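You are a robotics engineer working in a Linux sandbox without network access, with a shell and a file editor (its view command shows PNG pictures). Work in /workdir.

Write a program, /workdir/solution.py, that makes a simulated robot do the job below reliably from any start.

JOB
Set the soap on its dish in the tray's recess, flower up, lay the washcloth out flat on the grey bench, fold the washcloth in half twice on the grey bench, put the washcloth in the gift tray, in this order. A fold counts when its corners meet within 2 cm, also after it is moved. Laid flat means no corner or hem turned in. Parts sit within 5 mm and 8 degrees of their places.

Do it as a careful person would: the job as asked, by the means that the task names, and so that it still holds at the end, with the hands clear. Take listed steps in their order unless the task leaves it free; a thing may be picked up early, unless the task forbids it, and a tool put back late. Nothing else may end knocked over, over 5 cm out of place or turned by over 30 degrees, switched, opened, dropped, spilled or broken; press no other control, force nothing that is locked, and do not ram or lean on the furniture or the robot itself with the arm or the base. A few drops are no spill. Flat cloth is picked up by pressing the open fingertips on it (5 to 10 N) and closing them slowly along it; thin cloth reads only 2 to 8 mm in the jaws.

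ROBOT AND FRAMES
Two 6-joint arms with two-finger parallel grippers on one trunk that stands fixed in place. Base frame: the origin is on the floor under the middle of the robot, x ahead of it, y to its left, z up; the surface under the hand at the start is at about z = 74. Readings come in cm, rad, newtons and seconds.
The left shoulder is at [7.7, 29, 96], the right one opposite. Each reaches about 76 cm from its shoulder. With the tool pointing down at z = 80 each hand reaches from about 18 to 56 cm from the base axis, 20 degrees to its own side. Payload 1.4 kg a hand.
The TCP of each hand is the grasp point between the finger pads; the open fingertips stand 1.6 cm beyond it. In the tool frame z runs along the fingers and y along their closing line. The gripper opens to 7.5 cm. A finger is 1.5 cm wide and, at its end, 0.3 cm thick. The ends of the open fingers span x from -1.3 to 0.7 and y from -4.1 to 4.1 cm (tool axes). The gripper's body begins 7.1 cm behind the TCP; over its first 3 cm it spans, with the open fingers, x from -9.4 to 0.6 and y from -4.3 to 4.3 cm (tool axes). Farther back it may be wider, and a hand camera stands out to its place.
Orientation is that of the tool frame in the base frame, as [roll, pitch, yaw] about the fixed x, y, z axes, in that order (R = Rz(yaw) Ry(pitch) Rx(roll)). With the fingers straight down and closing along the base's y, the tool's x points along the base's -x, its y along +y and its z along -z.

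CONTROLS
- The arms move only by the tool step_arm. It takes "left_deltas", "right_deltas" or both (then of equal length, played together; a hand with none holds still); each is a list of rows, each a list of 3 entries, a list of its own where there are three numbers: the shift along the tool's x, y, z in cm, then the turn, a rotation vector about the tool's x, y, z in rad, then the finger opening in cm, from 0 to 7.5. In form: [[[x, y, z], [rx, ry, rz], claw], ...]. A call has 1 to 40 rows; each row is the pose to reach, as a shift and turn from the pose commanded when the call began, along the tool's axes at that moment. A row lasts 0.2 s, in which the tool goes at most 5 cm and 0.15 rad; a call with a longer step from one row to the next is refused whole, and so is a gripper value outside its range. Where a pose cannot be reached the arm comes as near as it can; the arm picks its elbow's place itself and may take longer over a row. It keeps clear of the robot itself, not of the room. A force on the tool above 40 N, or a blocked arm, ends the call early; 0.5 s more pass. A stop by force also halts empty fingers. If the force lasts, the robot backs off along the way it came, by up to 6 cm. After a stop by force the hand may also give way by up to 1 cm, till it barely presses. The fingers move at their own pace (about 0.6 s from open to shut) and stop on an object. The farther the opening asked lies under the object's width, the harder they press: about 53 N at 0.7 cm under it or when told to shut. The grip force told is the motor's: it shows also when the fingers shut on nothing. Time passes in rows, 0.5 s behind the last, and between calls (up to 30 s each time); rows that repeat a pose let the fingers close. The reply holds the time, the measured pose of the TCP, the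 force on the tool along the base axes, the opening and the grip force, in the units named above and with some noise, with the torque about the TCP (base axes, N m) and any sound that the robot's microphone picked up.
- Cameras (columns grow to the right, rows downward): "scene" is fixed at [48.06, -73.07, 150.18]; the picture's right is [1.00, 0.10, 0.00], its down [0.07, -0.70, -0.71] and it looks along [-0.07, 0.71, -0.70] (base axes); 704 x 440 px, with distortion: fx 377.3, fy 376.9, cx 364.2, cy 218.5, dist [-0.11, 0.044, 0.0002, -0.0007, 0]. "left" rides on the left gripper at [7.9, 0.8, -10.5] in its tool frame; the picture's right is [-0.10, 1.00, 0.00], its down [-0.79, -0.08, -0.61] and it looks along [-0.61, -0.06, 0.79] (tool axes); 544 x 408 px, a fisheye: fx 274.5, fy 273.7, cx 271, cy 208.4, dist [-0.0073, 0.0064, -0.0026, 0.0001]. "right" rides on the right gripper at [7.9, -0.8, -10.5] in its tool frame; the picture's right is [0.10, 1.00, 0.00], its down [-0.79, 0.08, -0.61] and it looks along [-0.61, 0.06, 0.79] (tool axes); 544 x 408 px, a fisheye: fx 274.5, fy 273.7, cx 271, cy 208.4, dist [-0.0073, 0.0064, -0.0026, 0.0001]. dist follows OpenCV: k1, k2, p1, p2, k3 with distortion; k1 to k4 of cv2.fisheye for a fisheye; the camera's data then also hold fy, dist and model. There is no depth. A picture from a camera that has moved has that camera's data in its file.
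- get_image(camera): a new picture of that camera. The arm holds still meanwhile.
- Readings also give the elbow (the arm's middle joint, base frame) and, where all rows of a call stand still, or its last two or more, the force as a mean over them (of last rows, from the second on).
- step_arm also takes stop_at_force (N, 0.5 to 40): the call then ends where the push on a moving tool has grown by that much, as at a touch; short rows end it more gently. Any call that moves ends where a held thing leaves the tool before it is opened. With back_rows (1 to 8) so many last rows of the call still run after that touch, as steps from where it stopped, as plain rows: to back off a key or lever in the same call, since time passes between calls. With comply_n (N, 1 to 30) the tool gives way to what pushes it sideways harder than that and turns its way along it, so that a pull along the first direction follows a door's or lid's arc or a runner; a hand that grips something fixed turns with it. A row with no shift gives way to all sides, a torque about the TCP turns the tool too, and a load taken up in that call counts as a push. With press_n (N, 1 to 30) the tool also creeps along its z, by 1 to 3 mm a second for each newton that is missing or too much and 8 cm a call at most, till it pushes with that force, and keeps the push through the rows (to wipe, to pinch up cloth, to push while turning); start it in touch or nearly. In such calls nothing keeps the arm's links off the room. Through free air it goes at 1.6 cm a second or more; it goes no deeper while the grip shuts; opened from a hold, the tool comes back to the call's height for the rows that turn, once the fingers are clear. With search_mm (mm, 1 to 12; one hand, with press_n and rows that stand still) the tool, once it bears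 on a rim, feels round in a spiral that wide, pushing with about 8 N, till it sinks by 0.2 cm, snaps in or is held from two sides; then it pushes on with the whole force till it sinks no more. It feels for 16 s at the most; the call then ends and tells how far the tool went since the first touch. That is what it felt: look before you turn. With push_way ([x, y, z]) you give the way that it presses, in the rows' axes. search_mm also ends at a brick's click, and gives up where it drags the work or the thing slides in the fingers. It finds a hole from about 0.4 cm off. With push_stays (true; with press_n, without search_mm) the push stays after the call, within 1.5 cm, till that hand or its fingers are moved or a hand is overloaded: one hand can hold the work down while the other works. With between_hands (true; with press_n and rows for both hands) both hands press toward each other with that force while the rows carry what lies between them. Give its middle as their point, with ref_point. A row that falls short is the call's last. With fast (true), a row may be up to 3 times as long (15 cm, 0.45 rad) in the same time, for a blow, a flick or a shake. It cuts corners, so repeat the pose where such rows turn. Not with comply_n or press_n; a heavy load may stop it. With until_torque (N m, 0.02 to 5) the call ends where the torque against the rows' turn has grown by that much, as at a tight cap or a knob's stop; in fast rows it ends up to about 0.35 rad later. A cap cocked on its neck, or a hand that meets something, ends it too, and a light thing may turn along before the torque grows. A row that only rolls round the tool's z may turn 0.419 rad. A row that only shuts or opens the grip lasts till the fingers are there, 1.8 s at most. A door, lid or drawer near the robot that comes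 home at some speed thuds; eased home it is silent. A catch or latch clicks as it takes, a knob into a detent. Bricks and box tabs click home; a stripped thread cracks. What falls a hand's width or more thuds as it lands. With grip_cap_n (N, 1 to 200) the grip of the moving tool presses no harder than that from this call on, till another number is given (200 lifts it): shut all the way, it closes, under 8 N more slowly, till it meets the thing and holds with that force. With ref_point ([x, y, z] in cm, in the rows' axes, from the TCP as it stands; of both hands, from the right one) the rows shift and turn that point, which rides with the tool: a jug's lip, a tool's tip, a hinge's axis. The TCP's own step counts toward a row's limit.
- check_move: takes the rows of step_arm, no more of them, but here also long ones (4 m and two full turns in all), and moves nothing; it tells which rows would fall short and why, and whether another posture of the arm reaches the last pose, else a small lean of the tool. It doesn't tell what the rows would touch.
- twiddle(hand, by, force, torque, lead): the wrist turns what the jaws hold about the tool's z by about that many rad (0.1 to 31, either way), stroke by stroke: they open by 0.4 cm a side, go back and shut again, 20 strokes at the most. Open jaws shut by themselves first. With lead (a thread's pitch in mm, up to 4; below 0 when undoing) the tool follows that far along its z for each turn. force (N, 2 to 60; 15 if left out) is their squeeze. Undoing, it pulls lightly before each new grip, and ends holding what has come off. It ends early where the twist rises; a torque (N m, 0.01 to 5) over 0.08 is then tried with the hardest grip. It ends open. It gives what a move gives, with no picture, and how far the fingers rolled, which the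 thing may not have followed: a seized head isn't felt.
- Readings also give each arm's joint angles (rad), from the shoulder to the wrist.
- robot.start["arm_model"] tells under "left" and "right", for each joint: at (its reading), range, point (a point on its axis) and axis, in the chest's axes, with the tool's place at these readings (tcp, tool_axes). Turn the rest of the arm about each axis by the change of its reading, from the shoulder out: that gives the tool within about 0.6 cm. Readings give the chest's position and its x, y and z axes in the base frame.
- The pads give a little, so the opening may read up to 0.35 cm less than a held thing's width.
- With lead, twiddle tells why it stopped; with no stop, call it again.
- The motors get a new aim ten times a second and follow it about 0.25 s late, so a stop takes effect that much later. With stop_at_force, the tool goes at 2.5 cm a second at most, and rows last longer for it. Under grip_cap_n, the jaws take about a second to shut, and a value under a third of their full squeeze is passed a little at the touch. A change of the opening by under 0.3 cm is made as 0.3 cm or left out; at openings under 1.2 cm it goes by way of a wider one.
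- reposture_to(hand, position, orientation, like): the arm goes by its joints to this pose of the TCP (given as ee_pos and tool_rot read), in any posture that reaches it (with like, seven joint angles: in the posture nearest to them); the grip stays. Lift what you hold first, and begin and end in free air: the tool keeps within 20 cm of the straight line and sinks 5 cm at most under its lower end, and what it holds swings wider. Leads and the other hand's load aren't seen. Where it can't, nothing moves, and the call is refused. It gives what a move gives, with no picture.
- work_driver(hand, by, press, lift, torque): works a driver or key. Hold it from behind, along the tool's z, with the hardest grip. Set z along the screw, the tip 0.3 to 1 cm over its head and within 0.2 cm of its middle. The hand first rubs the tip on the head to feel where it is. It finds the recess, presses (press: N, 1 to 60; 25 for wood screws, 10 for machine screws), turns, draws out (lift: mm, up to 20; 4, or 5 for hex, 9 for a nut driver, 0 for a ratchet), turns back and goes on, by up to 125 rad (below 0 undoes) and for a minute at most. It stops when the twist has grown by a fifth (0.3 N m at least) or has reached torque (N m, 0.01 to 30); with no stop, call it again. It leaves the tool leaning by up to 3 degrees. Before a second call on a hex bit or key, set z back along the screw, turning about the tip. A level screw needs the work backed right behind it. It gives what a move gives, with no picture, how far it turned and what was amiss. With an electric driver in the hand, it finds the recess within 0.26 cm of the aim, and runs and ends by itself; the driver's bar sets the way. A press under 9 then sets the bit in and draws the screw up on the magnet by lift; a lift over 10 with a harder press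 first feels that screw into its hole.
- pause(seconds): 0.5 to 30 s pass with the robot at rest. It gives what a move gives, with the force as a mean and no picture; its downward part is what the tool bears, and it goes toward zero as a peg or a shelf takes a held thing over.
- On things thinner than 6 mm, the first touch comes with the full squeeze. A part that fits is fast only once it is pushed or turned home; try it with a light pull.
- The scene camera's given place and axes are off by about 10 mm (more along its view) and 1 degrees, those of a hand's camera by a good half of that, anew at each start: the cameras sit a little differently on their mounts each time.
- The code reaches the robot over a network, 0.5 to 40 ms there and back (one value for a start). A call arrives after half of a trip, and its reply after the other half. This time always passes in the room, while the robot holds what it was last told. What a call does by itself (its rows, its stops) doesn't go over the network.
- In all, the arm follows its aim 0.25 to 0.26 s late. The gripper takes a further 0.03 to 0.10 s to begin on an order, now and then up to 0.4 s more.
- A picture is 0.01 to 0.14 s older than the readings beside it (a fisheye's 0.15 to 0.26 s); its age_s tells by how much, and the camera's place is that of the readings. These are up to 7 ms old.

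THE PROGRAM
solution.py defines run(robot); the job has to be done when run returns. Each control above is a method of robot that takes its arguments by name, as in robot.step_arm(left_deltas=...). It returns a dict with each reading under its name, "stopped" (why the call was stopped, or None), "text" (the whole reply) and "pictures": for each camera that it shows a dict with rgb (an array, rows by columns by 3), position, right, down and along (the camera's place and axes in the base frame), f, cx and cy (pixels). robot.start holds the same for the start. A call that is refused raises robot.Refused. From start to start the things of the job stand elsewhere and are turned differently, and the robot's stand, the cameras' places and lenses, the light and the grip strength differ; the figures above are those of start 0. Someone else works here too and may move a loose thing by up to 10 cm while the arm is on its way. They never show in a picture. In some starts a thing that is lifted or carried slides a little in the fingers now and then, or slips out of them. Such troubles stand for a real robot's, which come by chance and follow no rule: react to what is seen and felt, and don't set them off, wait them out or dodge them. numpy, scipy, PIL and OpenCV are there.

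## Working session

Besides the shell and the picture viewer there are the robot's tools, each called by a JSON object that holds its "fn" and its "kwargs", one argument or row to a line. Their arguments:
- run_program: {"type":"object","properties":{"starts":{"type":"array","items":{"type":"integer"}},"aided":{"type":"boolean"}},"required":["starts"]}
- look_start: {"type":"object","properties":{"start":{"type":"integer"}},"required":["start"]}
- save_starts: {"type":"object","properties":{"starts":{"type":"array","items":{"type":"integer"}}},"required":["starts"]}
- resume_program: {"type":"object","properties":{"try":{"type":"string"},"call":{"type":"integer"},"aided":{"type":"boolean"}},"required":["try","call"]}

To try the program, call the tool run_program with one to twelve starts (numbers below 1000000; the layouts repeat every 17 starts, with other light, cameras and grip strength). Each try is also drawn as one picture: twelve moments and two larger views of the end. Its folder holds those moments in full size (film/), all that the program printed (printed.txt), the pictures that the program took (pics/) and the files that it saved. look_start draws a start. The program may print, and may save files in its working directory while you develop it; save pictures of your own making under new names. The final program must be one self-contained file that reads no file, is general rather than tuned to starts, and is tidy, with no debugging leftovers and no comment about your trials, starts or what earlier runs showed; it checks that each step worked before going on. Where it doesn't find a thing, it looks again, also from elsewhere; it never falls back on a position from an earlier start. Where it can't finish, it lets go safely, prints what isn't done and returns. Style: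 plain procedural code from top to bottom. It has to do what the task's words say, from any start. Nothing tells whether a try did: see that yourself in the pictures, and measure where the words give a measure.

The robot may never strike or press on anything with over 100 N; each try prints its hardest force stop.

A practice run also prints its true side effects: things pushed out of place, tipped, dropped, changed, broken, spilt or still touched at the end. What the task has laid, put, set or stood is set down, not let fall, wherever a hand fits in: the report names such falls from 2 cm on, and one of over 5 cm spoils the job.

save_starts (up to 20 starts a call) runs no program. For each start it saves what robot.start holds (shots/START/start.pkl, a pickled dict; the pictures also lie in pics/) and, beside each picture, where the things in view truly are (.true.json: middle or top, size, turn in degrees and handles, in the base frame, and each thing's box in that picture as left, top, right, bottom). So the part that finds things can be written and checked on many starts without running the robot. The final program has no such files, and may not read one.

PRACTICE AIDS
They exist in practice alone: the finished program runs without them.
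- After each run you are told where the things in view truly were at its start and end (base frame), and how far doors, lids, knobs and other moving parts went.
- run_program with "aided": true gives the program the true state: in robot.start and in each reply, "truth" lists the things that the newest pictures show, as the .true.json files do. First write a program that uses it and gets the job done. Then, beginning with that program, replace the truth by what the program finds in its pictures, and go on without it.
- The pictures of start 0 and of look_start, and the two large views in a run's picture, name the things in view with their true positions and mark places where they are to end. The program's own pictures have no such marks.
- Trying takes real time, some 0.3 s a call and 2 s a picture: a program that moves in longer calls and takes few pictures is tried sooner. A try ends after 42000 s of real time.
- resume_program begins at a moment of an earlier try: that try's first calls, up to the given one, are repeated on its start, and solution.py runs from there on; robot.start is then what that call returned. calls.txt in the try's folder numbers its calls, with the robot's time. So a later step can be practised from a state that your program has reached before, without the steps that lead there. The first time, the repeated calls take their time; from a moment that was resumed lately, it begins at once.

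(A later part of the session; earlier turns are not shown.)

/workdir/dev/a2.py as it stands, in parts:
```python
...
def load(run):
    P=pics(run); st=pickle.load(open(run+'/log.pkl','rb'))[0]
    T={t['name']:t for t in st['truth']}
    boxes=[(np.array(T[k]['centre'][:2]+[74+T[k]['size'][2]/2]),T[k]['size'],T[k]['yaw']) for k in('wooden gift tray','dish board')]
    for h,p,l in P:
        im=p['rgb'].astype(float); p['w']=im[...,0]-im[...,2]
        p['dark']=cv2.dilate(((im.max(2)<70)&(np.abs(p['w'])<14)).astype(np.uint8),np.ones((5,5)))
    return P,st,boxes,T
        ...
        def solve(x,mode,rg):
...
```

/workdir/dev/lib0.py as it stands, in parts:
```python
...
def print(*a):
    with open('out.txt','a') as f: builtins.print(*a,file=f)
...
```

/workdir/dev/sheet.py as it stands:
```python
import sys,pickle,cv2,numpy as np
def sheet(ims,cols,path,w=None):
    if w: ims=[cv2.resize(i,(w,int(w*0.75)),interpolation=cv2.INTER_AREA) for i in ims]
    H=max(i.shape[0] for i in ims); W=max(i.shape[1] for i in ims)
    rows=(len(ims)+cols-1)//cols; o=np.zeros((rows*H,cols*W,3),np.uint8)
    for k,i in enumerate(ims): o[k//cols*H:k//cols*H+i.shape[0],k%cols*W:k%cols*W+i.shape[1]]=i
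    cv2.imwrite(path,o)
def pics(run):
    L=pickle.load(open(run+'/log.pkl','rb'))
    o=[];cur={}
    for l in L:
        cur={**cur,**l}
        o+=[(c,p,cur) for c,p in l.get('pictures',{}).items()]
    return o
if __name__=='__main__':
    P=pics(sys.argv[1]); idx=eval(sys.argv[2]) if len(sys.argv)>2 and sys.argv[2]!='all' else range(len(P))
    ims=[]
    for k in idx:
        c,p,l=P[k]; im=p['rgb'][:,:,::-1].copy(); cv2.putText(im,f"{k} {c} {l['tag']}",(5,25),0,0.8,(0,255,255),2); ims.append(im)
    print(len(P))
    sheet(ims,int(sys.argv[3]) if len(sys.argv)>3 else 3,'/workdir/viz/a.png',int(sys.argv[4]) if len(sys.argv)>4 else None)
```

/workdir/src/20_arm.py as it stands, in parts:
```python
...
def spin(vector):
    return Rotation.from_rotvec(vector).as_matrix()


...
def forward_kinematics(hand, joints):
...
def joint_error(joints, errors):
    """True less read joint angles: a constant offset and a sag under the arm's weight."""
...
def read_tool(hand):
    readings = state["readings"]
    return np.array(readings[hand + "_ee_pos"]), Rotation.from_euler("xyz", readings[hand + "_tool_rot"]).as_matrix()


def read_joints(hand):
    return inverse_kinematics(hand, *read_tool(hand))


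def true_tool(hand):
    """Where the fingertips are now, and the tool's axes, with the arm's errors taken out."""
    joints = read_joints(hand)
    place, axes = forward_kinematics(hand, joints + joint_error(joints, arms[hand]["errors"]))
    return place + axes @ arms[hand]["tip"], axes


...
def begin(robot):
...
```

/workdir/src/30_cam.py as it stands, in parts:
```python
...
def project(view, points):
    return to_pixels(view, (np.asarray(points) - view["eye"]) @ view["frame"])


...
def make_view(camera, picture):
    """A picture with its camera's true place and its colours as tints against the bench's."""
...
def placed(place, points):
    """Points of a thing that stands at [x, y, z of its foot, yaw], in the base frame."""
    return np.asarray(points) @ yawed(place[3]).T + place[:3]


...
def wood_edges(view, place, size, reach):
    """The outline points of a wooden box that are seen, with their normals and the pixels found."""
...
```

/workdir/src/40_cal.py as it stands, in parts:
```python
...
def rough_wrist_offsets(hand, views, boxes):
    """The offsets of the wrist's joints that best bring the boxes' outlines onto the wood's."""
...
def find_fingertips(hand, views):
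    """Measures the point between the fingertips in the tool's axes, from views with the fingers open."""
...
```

```bash
cd /workdir; cat > dev/t_cal2.py <<'E'
import sys,pickle,glob,time; sys.path.insert(0,'dev')
exec(''.join(open(f).read() for f in sorted(glob.glob('src/[1-4]*.py'))))
from sheet import pics
np.set_printoptions(precision=2,suppress=True,linewidth=200)
class R: pass
def cam(view,x):
    e=x[:16]; h=view['camera']; q=view['joints']
    eye,frame=view['mount']; eye,frame=eye+e[-6:-3],spin(e[-3:])@frame
    dq=joint_error(q,e)+x[16:22]*view['dir']+x[28:34]*(q-[0,.7,1.3,1,0,0])
    p,A=forward_kinematics(h,q+dq); B=spin(np.r_[x[25:27],0]); b=arms[h]['base']
    v=dict(view,f=view['f']*(1+x[34]),fy=view['fy']*(1+x[34]),cx=view['cx']+x[35],cy=view['cy']+x[36])
    v['eye'],v['frame']=B@(p+A@eye-b)+b+x[22:25],B@A@frame
    return v
def fit(V,boxes,x,sp,reaches):
    mean=np.r_[ERROR_MEAN,np.zeros(len(x)-16)]
    def pl(x): return [p+np.insert(x[37+3*i:40+3*i],2,0) for i,(p,_) in enumerate(boxes)]
    def ms(v,E,x):
        c=cam(v,x); return np.concatenate([((project(c,placed(p,P))-f)*n).sum(1) for p,(P,n,f) in zip(pl(x),E)])
    for reach in reaches:
        N=np.diag(sp**-2); g=(x-mean)/sp**2; al=[]
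        for v in V:
            E=[wood_edges(cam(v,x),p,s,reach) for p,(_,s) in zip(pl(x),boxes)]; m=ms(v,E,x); J=np.zeros((len(m),len(x)))
            for i in np.nonzero(sp>1e-5)[0]: J[:,i]=(ms(v,E,x+1e-4*np.eye(len(x))[i])-m)/1e-4
            w=.25/(1+(m/(reach/3))**2)/max(1,reach/4); N+=J.T@(w[:,None]*J); g+=J.T@(w*m); al.append(m)
        x=x-np.linalg.solve(N,g)
    return x,np.percentile(np.abs(np.concatenate(al)),[50,80])
for s in map(int,sys.argv[1:]):
    run=f'runs/005_start{s}'; st=pickle.load(open(run+'/log.pkl','rb'))[0]; r=R(); r.start=st; begin(r); P=pics(run)[3:]
    T={t['name']:t for t in st['truth']}
    def mv(c,p,l): state['readings']=l; return make_view(c,p)
    boxes=[(np.r_[T[k]['centre'][:2],74,T[k]['yaw']],z) for k,z in(('wooden gift tray',TRAY_SIZE),('dish board',BOARD_SIZE))]
    for h in HANDS:
        V=[mv(*x) for x in P if x[0]==h and x[2]['tag']=='cal']
        for a,b in zip(V[:1]+V,V): b['dir']=np.sign(b['joints']-a['joints'])
        x=np.r_[rough_wrist_offsets(h,V,boxes),np.zeros(27)]
        base=np.r_[ERROR_SPREAD,np.full(21,1e-6),[.02,.02,.25]*2]
        x,e=fit(V,boxes,x,base,(20,14,10,6,4,3,3,3)); arms[h]['errors']=x[:16]
        tip=arms[h]['tip']=find_fingertips(h,V); z=[]
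        for c,p,l in P:
            if c==h and l['tag']=='press': state['readings']=l; z=true_tool(h)[0]; t,A=read_tool(h); z=np.r_[(z-t-A@FINGERTIP)[:2],z[2]-74]
        print(s,h[0],e,np.degrees(x[:10]).round(1),x[10:13],np.degrees(x[13:16]).round(1),'tip',tip,z)
        out=''
        for name,sl,v,k in(('bl',slice(16,22),.005,57.3),('base',slice(22,27),[.5,.5,.5,.01,.01],[1,1,1,57.3,57.3]),('gain',slice(28,34),.02,57.3),('lens',slice(34,37),[.01,2,2],[100,1,1])):
            sp=base.copy(); sp[sl]=v; y,e=fit(V,boxes,x,sp,(3,3,3)); out+=f' {name} {e[0]:.2f} {(y[sl]*k).round(1)}'
        print('      ',out,flush=True)
E
export OMP_NUM_THREADS=1; time (python3 dev/t_cal2.py 0 2 3 8 > /tmp/a.txt 2>&1 & python3 dev/t_cal2.py 9 12 13 15 > /tmp/b.txt 2>&1; wait); cat /tmp/a.txt /tmp/b.txt | sed 's/  */ /g'
```

```text
0 l [0.74 1.84] [-0.4 4.5 -1.3 4.2 1.2 0.5 -0.3 -0.4 1.8 -1. ] [ 0.17 0.01 -1.37] [-0.4 0.4 -0. ] tip [0.16 0.19 0.94] [-0.76 0.99 -0.17]
 bl 0.72 [-0.1 0.1 -0.1 -0.2 0.1 -0.2] base 0.37 [ 1.8 -0.4 -0.7 0.4 -0.6] gain 0.60 [-1.6 -2.8 0.4 0.7 -0. -0.6] lens 0.69 [-0.5 -1.1 1.5]
0 r [0.85 1.86] [ 0. -3.5 2.2 -4.4 0.7 -0.5 0.3 0.5 -0.9 0.8] [-1.1 0.13 0.39] [0.4 0.1 0. ] tip [ 0.48 -0.21 0.73] [0.22 0.21 0.83]
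 bl 0.69 [ 0.1 0.1 0.1 0.1 -0.2 0. ] base 0.46 [-1.4 0.2 -0.1 -0.7 -0.3] gain 0.54 [ 1. 1.5 -0.1 0.5 -1.2 0.3] lens 0.81 [0.3 0.9 3.2]
2 l [0.52 1.19] [ 0.1 -1.5 1.3 -1.8 -0.3 1.7 0.2 -0. 1.1 0.5] [ 0.1 -0.15 -0.28] [ 0. -0.2 -0. ] tip [0.67 0.03 1.22] [-0.18 0.02 0.37]
 bl 0.47 [-0.1 0. -0.1 -0.1 -0.1 -0.1] base 0.43 [-0.6 0. -0.3 0.3 -0.5] gain 0.52 [ 0. 1. 0.1 0.2 -0.9 0. ] lens 0.51 [-0.3 -0.4 2.2]
2 r [0.73 1.74] [ 0.4 -1.3 1.1 -2.5 -0.7 -1. 0.3 -0.2 0.4 0.5] [ 0.52 -0.03 -0.18] [ 0.1 -0.4 0. ] tip [0.58 0.02 1.07] [0.23 0.38 0.44]
 bl 0.61 [-0. 0. 0.1 0. -0.1 -0. ] base 0.43 [-1.2 0.1 0.1 -0.3 -0.7] gain 0.54 [ 0.9 1.8 0.2 0.4 -0.9 0.1] lens 0.73 [0.3 1.3 0.5]
3 l [0.54 1.14] [ 0.1 0.3 0.8 -0.2 -1.1 -3.9 -0. -0.2 0.9 0.1] [ 0.02 -0.63 -0.61] [-0.3 -0.1 0.1] tip [ 0.64 -0.03 0.98] [-0.16 0.31 0.54]
 bl 0.48 [ 0. 0. -0. -0.1 -0. -0.1] base 0.42 [-0.1 -0.5 -0.7 0.3 -1. ] gain 0.51 [-0.2 -0.1 0.3 0.4 -0.7 -0.3] lens 0.52 [ 0.2 -3.2 -0.6]
3 r [0.4 1.06] [-0.2 -0. 0.7 -0.6 0.6 -0.7 0. -0.1 0.4 0.3] [ 0.32 -0.14 -0.35] [-0.4 0.1 0. ] tip [ 0.65 -0.03 1.08] [-0.31 -0.12 0.39]
 bl 0.33 [-0.1 -0. -0. 0. -0.1 -0.1] base 0.36 [-0.1 -0.1 -0.3 -0.1 -1. ] gain 0.39 [-0.2 0.1 0.5 1. -0.5 -0. ] lens 0.39 [-0.3 0.1 0.4]
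8 l [0.62 1.64] [ 1.3 3.4 -1.4 3.5 -1.3 -1.4 -0.2 -0.4 2. -0.1] [-0.75 -0.14 -0.31] [-0.6 0.7 0. ] tip [0.4 0.08 1.21] [0.08 1.44 0.59]
 bl 0.54 [-0.2 0.1 0.1 -0. -0. -0.1] base 0.46 [ 1.6 -0.3 -0.7 0.7 -1.7] gain 0.57 [-1. -1.7 0.5 0.5 -0.8 -0.3] lens 0.60 [-0.5 -2.2 2.3]
8 r [0.63 1.26] [-0.1 -1.2 0.8 -1.1 0.8 1.8 0.1 -0.1 0.2 0.8] [ 1.11 -0.29 -0.73] [-0.1 -0.5 -0. ] tip [0.84 0. 1.36] [-0.12 -0.02 0.3 ]
 bl 0.54 [-0. -0.1 -0. 0. -0.1 -0. ] base 0.55 [-0.5 0.1 -0.5 -0.1 -0.6] gain 0.59 [ 0.3 1. 0.6 0.9 -1. -0.1] lens 0.61 [ 0. 0.3 -1.1]
9 l [0.54 1.08] [ 0.5 0.9 -0.2 1.3 -0.2 1.1 -0.1 -0.3 1.3 -0.2] [-0.23 -0.17 0.34] [-0.5 0.1 -0. ] tip [ 0.58 -0.05 1.48] [-0.13 0.34 0.26]
 bl 0.54 [-0.1 -0.1 -0. -0.1 0. -0. ] base 0.43 [ 0.3 -0. -1.1 0.3 -0.7] gain 0.49 [-0.9 -0.3 0.5 1.6 -0.1 -0.3] lens 0.52 [ 0.3 -0.9 1.4]
9 r [0.67 1.7 ] [-0.4 1.1 -0.6 0.7 0.1 -1.6 -0. -0.2 1.2 -0.6] [ 1.06 -0.31 -0.7 ] [ 0.4 -0.2 0.1] tip [0.97 0.24 1.25] [-0.45 -0.15 0.24]
 bl 0.61 [-0.1 0. 0. -0. -0.1 -0.2] base 0.47 [ 0.4 0.1 -0.7 -0.3 -1. ] gain 0.60 [-0.6 -1.3 -0.3 -0.2 -0.2 -0.1] lens 0.65 [ 0.1 1.6 -1.3]
12 l [0.77 2.24] [ 0.8 -4.2 2.7 -5.4 -1.8 1.3 0.4 0.5 -1.1 0.7] [ 0.49 -0.33 -0.49] [ 0.6 -0.3 0. ] tip [ 0.65 -0.1 0.53] [ 0.19 -0.34 0.89]
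 bl 0.63 [ 0. -0.1 -0. 0.1 -0.2 -0. ] base 0.43 [-1.8 -0.1 -0.6 0.6 -0.5] gain 0.61 [ 0.6 2.9 0.4 0.7 -1. -0. ] lens 0.70 [-0.6 1.3 1.7]
12 r [0.54 1.2 ] [ 0.5 -0.7 0.3 -0.7 -0.9 1.8 0.1 0.1 0.1 0.5] [-0.22 0.5 -0.86] [ 0.9 -0.6 -0.1] tip [ 0.54 -0.05 1.23] [ 0.02 -0.11 0.29]
 bl 0.52 [-0. -0.1 -0. 0. -0. -0. ] base 0.50 [-0.1 0.5 -0.6 -0.2 -0.6] gain 0.52 [-0.1 -0.2 -0.1 0.2 -0.9 0. ] lens 0.57 [ 0.2 2. -0.4]
13 l [0.89 1.91] [ 1.2 2.8 -1.5 2.7 -2.3 5. -0. -0.2 2.5 -0.5] [-0.51 -0.03 -0.29] [-0.5 0.3 -0.1] tip [0.46 0.13 0.73] [-0.64 0.8 0.11]
 bl 0.82 [-0. 0. 0. -0.1 -0. -0. ] base 0.55 [ 0.9 0.7 -0.9 0.5 -0.7] gain 0.85 [ 0.1 -0.7 0.5 0.5 -0.1 0. ] lens 0.84 [-0.1 2.1 2.3]
13 r [0.77 1.57] [ 0.5 -2.3 2.5 -3.7 -1.5 -1.8 0.2 0.1 -0.1 0.5] [ 0.74 0.35 -0.87] [ 0.2 -0. -0. ] tip [ 0.73 -0.06 0.87] [-0.11 -0.2 0.51]
 bl 0.59 [ 0. 0. -0.1 -0.2 -0.2 -0.2] base 0.56 [-0.9 0.4 0.1 -0.4 -0.5] gain 0.66 [ 0.5 1.9 0.6 0.7 -0.9 -0. ] lens 0.70 [0.7 0.1 1.2]
15 l [0.96 2. ] [ 0.5 2.6 -0.3 1.7 -1.3 -1.7 -0.2 -0.5 1.9 0.1] [ 0.32 0.65 -0.33] [ 0.6 -0.1 -0. ] tip [0.72 0.17 1.1 ] [-0.17 0.63 0.42]
 bl 0.89 [-0.1 -0.1 -0. -0.1 -0.1 -0.2] base 0.57 [ 0.8 -0. -0.6 0.2 -1.7] gain 0.83 [-0.8 -1.2 0.6 -0.2 -0.7 -0.3] lens 0.92 [-0.9 -0.5 1.5]
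15 r [0.46 1.42] [-0. 0.3 0.4 0. 0.6 0.9 -0. -0.2 0.7 0.4] [ 0.68 0.41 -0.93] [-0.1 -0.4 -0.1] tip [0.66 0.1 1.25] [-0.29 -0.05 0.37]
 bl 0.42 [-0.1 0. 0. 0. -0.2 -0.1] base 0.43 [ 0.1 0.2 -0.4 -0.3 -0.7] gain 0.45 [-0.3 0.2 0.4 0.6 -0.8 -0.2] lens 0.44 [-0.2 1.1 -0.6]
real	1m12.442s
user	2m1.803s
sys	0m0.986s
```

```bash
cd /workdir; python3 - <<'E'
s=open('dev/t_cal2.py').read()
s=s.replace("base=np.r_[ERROR_SPREAD,np.full(21,1e-6),[.02,.02,.25]*2]","base=np.r_[ERROR_SPREAD,np.full(21,1e-6),[.02,.02,.25]*2]; base[22:25]=2; base[1:3]=.02;base[6:10]=[.005,.01,.02,.02]")
s=s.replace("z=true_tool(h)[0];","z=true_tool(h)[0]+x[22:25];")
s=s.replace("np.degrees(x[13:16]).round(1),'tip',tip,z)","'b',x[22:25],'tip',tip,z)\n        state['readings']=st; t,A=read_tool(h); q=read_joints(h); o='   dstart '+str(forward_kinematics(h,q+joint_error(q,x[:16]))[0]+x[22:25]-t)")
s=s.replace("out=''","out=o").replace("('base',slice(22,27),[.5,.5,.5,.01,.01],[1,1,1,57.3,57.3])","('tilt',slice(25,27),.02,57.3)").replace(",('lens',slice(34,37),[.01,2,2],[100,1,1])","")
open('dev/t_cal2.py','w').write(s)
E
export OMP_NUM_THREADS=1; time (python3 dev/t_cal2.py 0 2 3 8 > /tmp/a.txt 2>&1 & python3 dev/t_cal2.py 9 12 13 15 > /tmp/b.txt 2>&1; wait); cat /tmp/a.txt /tmp/b.txt | sed 's/  */ /g'
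```

```text
0 l [0.41 0.83] [-0.3 0.1 0.6 6.3 1. 0.3 0. -0.4 1.1 0.7] [ 0.86 -0.09 -0.56] b [ 2.17 -0.15 -0.33] tip [0.68 0.08 1.63] [0.13 1.95 0.21]
 dstart [0.1 1.13 0.27] bl 0.41 [-0. 0. 0.1 0.1 -0.1 -0. ] tilt 0.35 [ 0.3 -0.7] gain 0.38 [-0.2 -0.1 0.3 0.6 -1. -0. ]
0 r [0.4 1. ] [-0.3 -0.2 -0.4 -4.2 1.1 -0.3 0.1 0.4 0.3 1.3] [-0.7 0.54 1.31] b [-1.42 -0.34 0.95] tip [0.82 0.14 1.62] [-0.66 0.57 0.56]
 dstart [-0.23 0.61 0.5 ] bl 0.32 [-0. 0. 0. 0. -0.1 -0.1] tilt 0.40 [-0.5 -0.4] gain 0.35 [ 0.1 -0.4 -0.3 0.2 -0.8 -0.2]
2 l [0.45 0.93] [ 0.1 -0.8 0.3 -1.8 -0.4 1.8 0.1 0.1 1.2 0.3] [ 0.04 -0.22 -0.21] b [-0.38 0.18 0.09] tip [ 0.63 -0.01 1.31] [-0.46 -0.22 0.37]
 dstart [ 0.03 -0.29 -0.05] bl 0.42 [-0.1 0.1 -0. -0.2 -0.1 -0. ] tilt 0.42 [ 0.3 -0.7] gain 0.40 [-0.6 0.2 -0. 0.3 -0.3 -0.1]
2 r [0.46 0.93] [ 0.3 -0.6 1.6 -3.9 -0.7 -1.2 0.1 -0.2 1.3 0.9] [ 0.56 -0.08 0.31] b [-1.04 0.02 0.67] tip [ 0.6 -0.07 1.54] [-0.56 0.6 0.48]
 dstart [-0.11 0.92 0.18] bl 0.42 [-0.1 0. 0.1 -0. -0. 0. ] tilt 0.43 [-0.2 -0.9] gain 0.45 [ 0.1 0.6 0.1 0.2 -0.5 -0.1]
3 l [0.53 1.02] [ 0.3 -1. 1.1 -0.2 -1. -4. 0.1 -0. 0.4 0.2] [ 0.04 -0.53 -0.72] b [ 0.43 -0.26 -0.12] tip [0.66 0.04 0.86] [0.27 0.49 0.61]
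 dstart [ 0.22 -0.3 -0.34] bl 0.49 [ 0. 0.1 0. -0.1 0. -0.1] tilt 0.43 [ 0.4 -1. ] gain 0.51 [-0. 0.5 0.5 1.1 -0.3 -0.2]
3 r [0.42 1. ] [-0. -0.7 1.1 -0.9 0.7 -0.8 0.1 0.1 0. 0.5] [ 0.29 -0.11 -0.4 ] b [ 0.3 -0.21 0.05] tip [ 0.61 -0.02 1.02] [-0.27 -0.38 0.51]
 dstart [ 0.06 -0.09 -0.24] bl 0.31 [-0.1 -0. -0. 0. -0.1 -0.1] tilt 0.36 [-0.1 -1.3] gain 0.36 [ 0.3 1.1 0.6 1.3 -0.2 -0. ]
8 l [0.61 1.27] [ 0.7 0.6 0.7 4.3 -1.5 -0.9 0.1 -0.3 1.1 1.4] [-0.23 -0.21 0.14] b [ 2.15 -0.18 0.7 ] tip [0.75 0.02 1.57] [0.7 2.23 0.69]
 dstart [0.86 1.13 0.58] bl 0.41 [-0.1 0.1 0.1 -0. -0. -0.1] tilt 0.40 [ 0.6 -1.9] gain 0.53 [-0.5 0.8 0.2 0.2 -1.1 -0.2]
8 r [0.57 1.09] [-0.1 -0.8 -0.2 -0.2 0.9 1.7 0.1 -0.2 0.1 0.4] [ 1.06 -0.23 -1.05] b [-0.29 -0.08 -0.71] tip [0.79 0.04 1.05] [-0.03 0.14 0.13]
 dstart [ 0.03 0.1 -0.21] bl 0.44 [-0.1 -0. -0. -0. -0.1 -0.1] tilt 0.50 [-0. -0.8] gain 0.58 [ 0.4 1. 0.4 0.5 -0.1 -0.1]
9 l [0.46 0.9 ] [ 0.3 -1.3 0.8 2.9 -0.2 1.2 0.1 -0.6 0.8 -0.2] [-0.18 -0.21 -0.21] b [ 0.77 0.06 -1.42] tip [ 0.54 -0.11 0.87] [0.22 0.64 0.25]
 dstart [-0.01 0.52 -0.51] bl 0.50 [-0.1 -0.1 -0. -0.1 -0. -0. ] tilt 0.42 [ 0.3 -0.9] gain 0.44 [-0.7 0.5 0.3 0.9 -0. -0.2]
9 r [0.5 1.3] [-0. -0.8 1.3 0.5 -0. -1.9 0.2 -0.2 0.6 0.2] [ 0.72 -0.53 -1.26] b [ 0.79 -0.13 -0.5 ] tip [0.64 0.06 0.7 ] [-0.05 -0.63 0.42]
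 dstart [ 0.48 -0.3 -0.62] bl 0.40 [-0. 0. 0. -0. -0.1 -0.2] tilt 0.44 [-0.2 -1.4] gain 0.50 [ 0.1 0.4 0.2 0.4 -0.2 -0. ]
12 l [0.5 1.14] [ 1. -0.9 -0.1 -4.9 -1.9 1.3 0.1 0.1 0.3 0.1] [ 0.28 -0.48 0.09] b [-2.06 0.02 -0.01] tip [ 0.54 -0.21 1.17] [-0.53 -1.38 0.51]
 dstart [-0.48 1. -0.13] bl 0.43 [-0. -0. 0.1 -0.1 -0.1 -0.1] tilt 0.34 [ 0.6 -0.6] gain 0.50 [-0. 0.2 -0.3 -0.4 -0.3 -0.2]
12 r [0.49 1.09] [ 0.2 -1.7 0.1 -0.1 -1.1 2. 0.2 0.2 -0.4 0.6] [-0.29 0.4 -0.86] b [ 0.16 0.38 -0.4 ] tip [ 0.49 -0.1 1.24] [ 0.37 -0.04 0.32]
 dstart [-0.2 0.18 -0.12] bl 0.46 [-0. -0. -0. 0. -0. -0.] tilt 0.47 [-0.2 -0.7] gain 0.46 [ 0.2 0.5 -0. 0.3 -0.6 0.1]
13 l [0.5 0.98] [ 0. 0.4 0.2 2.6 -2.5 5.8 0.1 0.2 0.4 0.7] [-0.37 -0.22 0.19] b [1.55 1.16 0.28] tip [ 0.54 -0.06 1.17] [-0.62 2.09 0.6 ]
 dstart [ 0.71 -0.67 -0.09] bl 0.46 [-0.1 0. -0. -0.1 -0. -0.1] tilt 0.40 [ 0.4 -0.9] gain 0.45 [-0.1 0.1 0.7 0.4 -1.1 -0.3]
13 r [0.56 1.28] [ 0.4 -0.4 0.8 -3.8 -1.6 -1.8 0.1 0.2 0.8 0.8] [ 0.69 0.52 -0.24] b [-0.94 0.12 0.77] tip [0.67 0.07 1.5 ] [-0.4 0.45 0.39]
 dstart [0.06 0.55 0.03] bl 0.41 [-0.1 -0. 0.1 0.1 -0.1 -0.2] tilt 0.53 [-0.3 -0.7] gain 0.52 [ 0.2 0.7 0.1 -0.1 -0.3 -0.2]
15 l [0.66 1.29] [ 0.3 -0.3 1.2 2.7 -1.5 -1.6 0.1 -0.3 1.2 0.4] [ 0.35 0.44 -0.15] b [1.63 0.26 0.03] tip [0.66 0.01 1.22] [0.47 1.58 0.77]
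 dstart [0.37 0.72 0.16] bl 0.57 [-0. 0. -0.1 -0.1 -0.1 -0.1] tilt 0.45 [ 0. -2.1] gain 0.59 [-0.1 0.1 0.8 0.7 -0.3 -0.3]
15 r [0.45 1.28] [-0.1 -0.6 0.6 -0.1 0.5 1.1 0.1 -0. 0.5 0.6] [ 0.65 0.34 -0.88] b [0.35 0.08 0.03] tip [0.63 0.07 1.3 ] [-0. -0.16 0.48]
 dstart [ 0.13 -0.03 0.05] bl 0.37 [-0. 0. -0. 0. -0.2 -0.1] tilt 0.44 [-0.3 -0.9] gain 0.44 [ 0.1 1. 0.4 0.7 0. -0.1]
real	1m6.943s
user	1m53.232s
sys	0m0.981s
```

```bash
cd /workdir && ls -la . src dev && wc -l src/*.py
```

```text
.:
total 52
drwxr-xr-x  9 agent agent 4096 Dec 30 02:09 .
drwxr-xr-x 22 root  root  4096 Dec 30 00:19 ..
drwxr-xr-x  2 agent agent 4096 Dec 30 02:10 dev
-rw-r--r--  1 agent agent  771 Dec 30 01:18 mont.py
drwxr-xr-x  2 agent agent 4096 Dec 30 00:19 pics
drwxr-xr-x 15 agent agent 4096 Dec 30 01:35 runs
drwxr-xr-x 19 agent agent 4096 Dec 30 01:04 shots
-rw-r--r--  1 agent agent 6588 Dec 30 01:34 solution.py
drwxr-xr-x  2 agent agent 4096 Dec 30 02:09 src
drwxr-xr-x  3 agent agent 4096 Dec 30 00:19 start0
drwxr-xr-x  2 agent agent 4096 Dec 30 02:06 viz

dev:
total 80
drwxr-xr-x 2 agent agent 4096 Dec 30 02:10 .
drwxr-xr-x 9 agent agent 4096 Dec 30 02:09 ..
-rw-r--r-- 1 agent agent 1104 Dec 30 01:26 a1.py
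-rw-r--r-- 1 agent agent 4274 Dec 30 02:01 a2.py
-rw-r--r-- 1 agent agent 1202 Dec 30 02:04 a3.py
-rw-r--r-- 1 agent agent 1365 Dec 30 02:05 a4.py
-rw-r--r-- 1 agent agent 1020 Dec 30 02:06 a5.py
-rw-r--r-- 1 agent agent 3277 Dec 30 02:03 cal_0.pkl
-rw-r--r-- 1 agent agent 3277 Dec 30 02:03 cal_9.pkl
-rw-r--r-- 1 agent agent 3586 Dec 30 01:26 cam.py
-rw-r--r-- 1 agent agent 1453 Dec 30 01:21 e1.py
-rw-r--r-- 1 agent agent 1299 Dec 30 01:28 e2.py
-rw-r--r-- 1 agent agent 1863 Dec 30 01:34 e3.py
-rw-r--r-- 1 agent agent 1130 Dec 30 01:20 kin.py
-rw-r--r-- 1 agent agent 4725 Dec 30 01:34 lib0.py
-rw-r--r-- 1 agent agent 1043 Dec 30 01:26 sheet.py
-rw-r--r-- 1 agent agent 1615 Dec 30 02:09 t_cal.py
-rw-r--r-- 1 agent agent 3065 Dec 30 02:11 t_cal2.py

src:
total 48
drwxr-xr-x 2 agent agent  4096 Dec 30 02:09 .
drwxr-xr-x 9 agent agent  4096 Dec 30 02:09 ..
-rw-r--r-- 1 agent agent  1503 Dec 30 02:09 10_head.py
-rw-r--r-- 1 agent agent 11877 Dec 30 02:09 20_arm.py
-rw-r--r-- 1 agent agent 10482 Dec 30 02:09 30_cam.py
-rw-r--r-- 1 agent agent  8205 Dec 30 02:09 40_cal.py
   42 src/10_head.py
  305 src/20_arm.py
  208 src/30_cam.py
  149 src/40_cal.py
  704 total
```

```bash
cd /workdir && cat src/10_head.py src/20_arm.py
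```

```text
"""Packs a gift tray: dish into the recess, soap onto the dish, washcloth spread, folded twice, laid in.

Lengths are in cm, angles of poses in degrees. A pose is [x, y, z, yaw, pitch, roll, opening] of the
point between the fingertips; yaw 0 closes along the base's y, pitch leans the tips forward.
"""
import cv2
import numpy as np
from scipy.ndimage import gaussian_filter1d, map_coordinates
from scipy.optimize import least_squares
from scipy.spatial.transform import Rotation

HANDS = ("left", "right")
SIDE = {"left": 1.0, "right": -1.0}
UP = np.array([0.0, 0.0, 1.0])
OPEN = 7.5
BENCH_Z = 74.0

# The arm's links and the joint ranges that plans keep to (azimuth, shoulder, elbow, three of the wrist).
SHOULDER_OUT, UPPER_ARM, FOREARM, ELBOW_BEND = 2.0, 26.4, 25.224, 0.2402
WRIST_LINK, TOOL_ASIDE, TOOL_LENGTH = 7.4, 4.4, 16.63
JOINT_LOW = np.array([-2.0, -1.40, 0.45, -1.48, -1.40, -2.0])
JOINT_HIGH = np.array([2.0, 1.95, 2.90, 1.48, 1.40, 2.0])
FINGERTIP = np.array([0.45, 0.0, 1.6])
FINGERTIP_SPAN = 7.84

# The things' sizes; places on the tray are given along its length, from its middle.
TRAY_SIZE = np.array([29.6, 21.2, 3.4])
BOARD_SIZE = np.array([22.0, 11.0, 0.9])
RECESS_AT, RECESS_FLOOR = -10.35, 2.9
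COMPARTMENT_AT, COMPARTMENT_FLOOR, DIVIDER_AT = 4.2, 0.6, -5.8
DISH_SIZE = np.array([5.6, 8.6, 2.5])
DISH_BASE, DISH_SLATS, DISH_BAR = 1.5, 1.9, 1.1
SOAP_RADIUS, SOAP_HEIGHT = 2.5, 2.4

state = {}
arms = {}
world = {}


class GiveUp(Exception):
    """A step could not be done."""


# ---------------------------------------------------------------- geometry

def spin(vector):
    return Rotation.from_rotvec(vector).as_matrix()


def spin_of(matrix):
    return Rotation.from_matrix(matrix).as_rotvec()


def yawed(degrees):
    return spin(UP * np.radians(degrees))


def heading(vector):
    return np.degrees(np.arctan2(vector[1], vector[0]))


def towards(degrees):
    return np.array([np.cos(np.radians(degrees)), np.sin(np.radians(degrees))])


def wrap(degrees, period=360.0):
    return (degrees + period / 2) % period - period / 2


def length(vector):
    return np.linalg.norm(vector, axis=-1)


def unit(vector):
    return vector / (length(vector)[..., None] + 1e-9)


def tool_axes(yaw, pitch, roll):
    lean = Rotation.from_euler("xyz", [roll, -pitch, yaw], degrees=True).as_matrix()
    return lean @ np.diag([-1.0, 1.0, -1.0])


def tool_angles(axes):
    roll, pitch, yaw = Rotation.from_matrix(axes @ np.diag([-1.0, 1.0, -1.0])).as_euler("xyz", degrees=True)
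    return np.array([yaw, -pitch, roll])


def outward(hand, place):
    """The heading from the arm's shoulder to a place."""
    return heading(np.asarray(place)[:2] - arms[hand]["base"][:2])


def forward_kinematics(hand, joints):
    azimuth, shoulder, elbow, pitch, swing, roll = (np.asarray(joints)[..., i, None] for i in range(6))
    out = np.concatenate([np.cos(azimuth), np.sin(azimuth), 0 * azimuth], -1)
    lean, forearm = np.pi - shoulder - elbow - pitch, shoulder + elbow - ELBOW_BEND
    link = np.sin(lean) * out - np.cos(lean) * UP
    hinge = np.cos(lean) * out + np.sin(lean) * UP
    wrist = (arms[hand]["base"] + WRIST_LINK * link
             + (SHOULDER_OUT + UPPER_ARM * np.sin(shoulder) + FOREARM * np.sin(forearm)) * out
             + (UPPER_ARM * np.cos(shoulder) + FOREARM * np.cos(forearm)) * UP)
    z = np.cos(swing) * link + np.sin(swing) * np.cross(UP, out)
    x = -np.cos(roll) * hinge - np.sin(roll) * np.cross(hinge, z)
    return wrist + TOOL_ASIDE * x + TOOL_LENGTH * z, np.stack([x, np.cross(z, x), z], -1)


def inverse_kinematics(hand, place, axes):
    x, z = axes[:, 0], axes[:, 2]
    wrist = place - TOOL_ASIDE * x - TOOL_LENGTH * z - arms[hand]["base"]
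    azimuth = np.arctan2(wrist[1], wrist[0])
    out = np.array([np.cos(azimuth), np.sin(azimuth), 0.0])
    lean = np.arctan2(z @ out, -z[2])
    far = wrist @ out - SHOULDER_OUT - WRIST_LINK * np.sin(lean)
    high = wrist[2] + WRIST_LINK * np.cos(lean)
    bend = np.arccos(np.clip((far ** 2 + high ** 2 - UPPER_ARM ** 2 - FOREARM ** 2) / (2 * UPPER_ARM * FOREARM), -1, 1))
    shoulder = np.arctan2(far, high) - np.arctan2(FOREARM * np.sin(bend), UPPER_ARM + FOREARM * np.cos(bend))
    hinge = np.cos(lean) * out + np.sin(lean) * UP
    return np.array([azimuth, shoulder, bend + ELBOW_BEND, np.pi - lean - shoulder - bend - ELBOW_BEND,
                     np.arcsin(z[1] * out[0] - z[0] * out[1]), np.arctan2(-x @ np.cross(hinge, z), -x @ hinge)])


def joint_error(joints, errors):
    """True less read joint angles: a constant offset and a sag under the arm's weight."""
    _, shoulder, elbow, pitch, swing, _ = np.moveaxis(np.asarray(joints), -1, 0)
    at_wrist = np.sin(shoulder + elbow + pitch) * np.cos(swing)
    at_elbow = at_wrist + 2.6 * np.sin(shoulder + elbow - ELBOW_BEND)
    at_swing = np.cos(shoulder + elbow + pitch) * np.sin(swing)
    load = np.stack([at_elbow + 4 * np.sin(shoulder), at_elbow, at_wrist, at_swing], -1)
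    none = 0 * load[..., :1]
    return errors[:6] + np.concatenate([none, load * errors[6:10], none], -1)


def read_tool(hand):
    readings = state["readings"]
    return np.array(readings[hand + "_ee_pos"]), Rotation.from_euler("xyz", readings[hand + "_tool_rot"]).as_matrix()


def read_joints(hand):
    return inverse_kinematics(hand, *read_tool(hand))


def true_tool(hand):
    """Where the fingertips are now, and the tool's axes, with the arm's errors taken out."""
    joints = read_joints(hand)
    place, axes = forward_kinematics(hand, joints + joint_error(joints, arms[hand]["errors"]))
    return place + axes @ arms[hand]["tip"], axes


def true_pose(hand):
    place, axes = true_tool(hand)
    return np.r_[place, tool_angles(axes), arms[hand]["aim"][6]]


def joints_for(hand, pose, lean=0.0):
    """The joint readings that bring the fingertips to a pose, leant outward by so many degrees."""
    along = towards(outward(hand, pose))
    axes = spin(np.radians(lean) * np.array([along[1], -along[0], 0.0])) @ tool_axes(*pose[3:6])
    joints = inverse_kinematics(hand, pose[:3] - axes @ arms[hand]["tip"], axes)
    return joints - joint_error(joints - joint_error(joints, arms[hand]["errors"]), arms[hand]["errors"])


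def reachable(hand, pose, lean=0.0, margin=0.0):
    joints = joints_for(hand, np.asarray(pose, float), lean)
    return bool(np.all(joints > JOINT_LOW + margin) and np.all(joints < JOINT_HIGH - margin))


def needed_lean(hand, pose):
    """The least outward lean with which the arm reaches a pose, or None."""
    for lean in range(0, 95, 5):
        if reachable(hand, pose, lean):
            low, high = max(lean - 5.0, 0.0), float(lean)
            while high - low > 0.2:
                middle = (low + high) / 2
                low, high = (low, middle) if reachable(hand, pose, middle) else (middle, high)
            return high
    return None


def pitched(hand, pose, most=40):
    """The pose with the least further pitch that the arm reaches it with, or None."""
    for pitch in np.arange(pose[4], most + 0.1, 2.0):
        trial = np.r_[pose[:4], pitch, pose[5:]]
        if reachable(hand, trial, margin=0.02):
            return trial
    return None


def raised(pose, height):
    return pose + np.r_[0, 0, height, 0, 0, 0, 0]


def opened(pose, opening):
    return np.r_[pose[:6], opening]


# ---------------------------------------------------------------- motion

def begin(robot):
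    state.update(robot=robot, readings=dict(robot.start), bench_tint={})
    world.clear()
    chest = np.array(robot.start["chest position"])
    for hand in HANDS:
        points = np.array(robot.start["arm_model"][hand]["point"])
        arms[hand] = {"base": np.round(chest + [points[0, 0], points[0, 1], points[1, 2]], 1),
                      "errors": np.r_[np.zeros(6), ERROR_MEAN[6:10], np.zeros(6)], "tip": FINGERTIP,
                      "aim": np.r_[np.zeros(6), robot.start[hand + "_finger_gap"]]}
        take_bearings(hand)


def take_bearings(hand):
    """Goes on from the measured pose, where the commanded one is not known."""
    arms[hand].update(sent=read_tool(hand), aim=true_pose(hand))


def aim_of(hand):
    return arms[hand]["aim"].copy()


def opening_of(hand):
    return state["readings"][hand + "_finger_gap"]


def line(start, goal, step=4.0):
    """Rows from one pose to another, at most a step apart."""
    change = goal - start
    count = int(np.ceil(max(length(change[:3]) / step, np.abs(change[3:6]).sum() / (1.7 * max(step, 2.0)), 1.0)))
    return [start + change * (i + 1) / count for i in range(count)]


def through(start, goals, step=4.0):
    rows = []
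    for goal in goals:
        rows += line(rows[-1] if rows else start, goal, step)
    return rows


def stretched(rows, start, count):
    """The same path in so many rows."""
    path = np.array([start] + list(rows))
    at = np.linspace(0, len(rows), count + 1)[1:]
    return list(np.array([np.interp(at, np.arange(len(path)), column) for column in path.T]).T)


def commands_for(paths):
    """Turns poses into the arms' own terms, with rows put in where a step would be too long."""
    count = max(len(rows) for rows in paths.values())
    joints = {}
    for hand, rows in paths.items():
        joints[hand] = [np.r_[inverse_kinematics(hand, *arms[hand]["sent"]), arms[hand]["aim"][6]]]
        for pose in stretched(rows, arms[hand]["aim"], count):
            lean = needed_lean(hand, pose)
            if lean is None:
                raise GiveUp(f"the {hand} hand does not reach {np.round(pose[:4])}")
            joints[hand].append(np.r_[joints_for(hand, pose, lean), pose[6]])
    parts = np.ones(count)
    for hand in paths:
        places, axes = forward_kinematics(hand, np.array(joints[hand])[:, :6])
        turns = length(spin_of(axes[1:] @ axes[:-1].transpose(0, 2, 1)))
        parts = np.max([parts, np.ceil(turns / 0.13), np.ceil(length(np.diff(places, axis=0)) / 4.6)], 0)
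    at = np.concatenate([i + np.arange(1, n + 1) / n for i, n in enumerate(parts)])
    commands = {}
    for hand in paths:
        rows = np.array([np.interp(at, np.arange(count + 1), column) for column in np.array(joints[hand]).T]).T
        commands[hand] = (*forward_kinematics(hand, rows[:, :6]), rows[:, 6])
    return commands


def play(paths, **options):
    """Runs rows of poses for one hand or both. Returns why the arm stopped early, or None."""
    commands = commands_for(paths)
    count = len(next(iter(commands.values()))[2])
    size = 40 if options else 20
    for first in range(0, count, size):
        deltas = {}
        for hand, (places, axes, openings) in commands.items():
            place, frame = arms[hand]["sent"]
            span = range(first, min(first + size, count))
            deltas[hand + "_deltas"] = [[((places[i] - place) @ frame).tolist(), spin_of(frame.T @ axes[i]).tolist(),
                                         float(np.clip(openings[i], 0, OPEN))] for i in span]
            arms[hand]["sent"] = places[span[-1]], axes[span[-1]]
            arms[hand]["aim"] = opened(paths[hand][-1], openings[span[-1]])
        reply = state["robot"].step_arm(**deltas, **options)
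        state["readings"].update(reply)
        if reply["stopped"]:
            for hand in paths:
                take_bearings(hand)
            return reply["stopped"]
    return None


def move(hand, *goals, step=4.0, **options):
    return play({hand: through(aim_of(hand), goals, step)}, **options)


def move_both(goals, step=4.0):
    return play({hand: line(aim_of(hand), goal, step) for hand, goal in goals.items()})


def set_opening(hand, opening, **options):
    return play({hand: [opened(aim_of(hand), opening)]}, **options)


def settle(hand, goal, within=0.15, tries=3):
    """Moves to a pose in free air and works off what the joints' friction leaves."""
    move(hand, goal, step=2.0)
    for _ in range(tries):
        miss = goal[:3] - true_tool(hand)[0]
        if length(miss) < within:
            break
        move(hand, aim_of(hand) + np.r_[0.8 * miss, 0, 0, 0, 0])


def press(hand, force, openings, **options):
    """Pushes straight down with a force while the fingers go through these openings."""
    down = (-UP @ arms[hand]["sent"][1]).tolist()
    rows = [opened(aim_of(hand), opening) for opening in openings]
    play({hand: rows}, press_n=force, push_way=down, **options)
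    take_bearings(hand)
    place, axes = arms[hand]["sent"]
    arms[hand]["sent"] = place - UP * force / 12.0, axes
    arms[hand]["aim"][2] -= force / 12.0


def lift_off(hand, height, step=1.0):
    """Rises from a touch, after which the arm's command is known again."""
    move(hand, raised(aim_of(hand), height), step=step)
    place, axes = read_tool(hand)
    arms[hand].update(sent=(place, axes), aim=true_pose(hand))


def rest_pose(hand):
    return np.array([25.0, 28.0 * SIDE[hand], 98.0, 0.0, 0.0, 0.0, arms[hand]["aim"][6]])


def travel(hand, goal, height=86.0):
    """Goes to a pose by way of a height that clears all that lies on the bench."""
    start = aim_of(hand)
    legs = [raised(start, height - start[2])] if start[2] < height - 0.5 else []
    legs += [raised(goal, height - goal[2])] if goal[2] < height - 0.5 else []
    return move(hand, *legs, goal)


def park(*hands):
    for hand in hands:
        if length(aim_of(hand)[:3] - rest_pose(hand)[:3]) > 1.0:
            travel(hand, rest_pose(hand))
```

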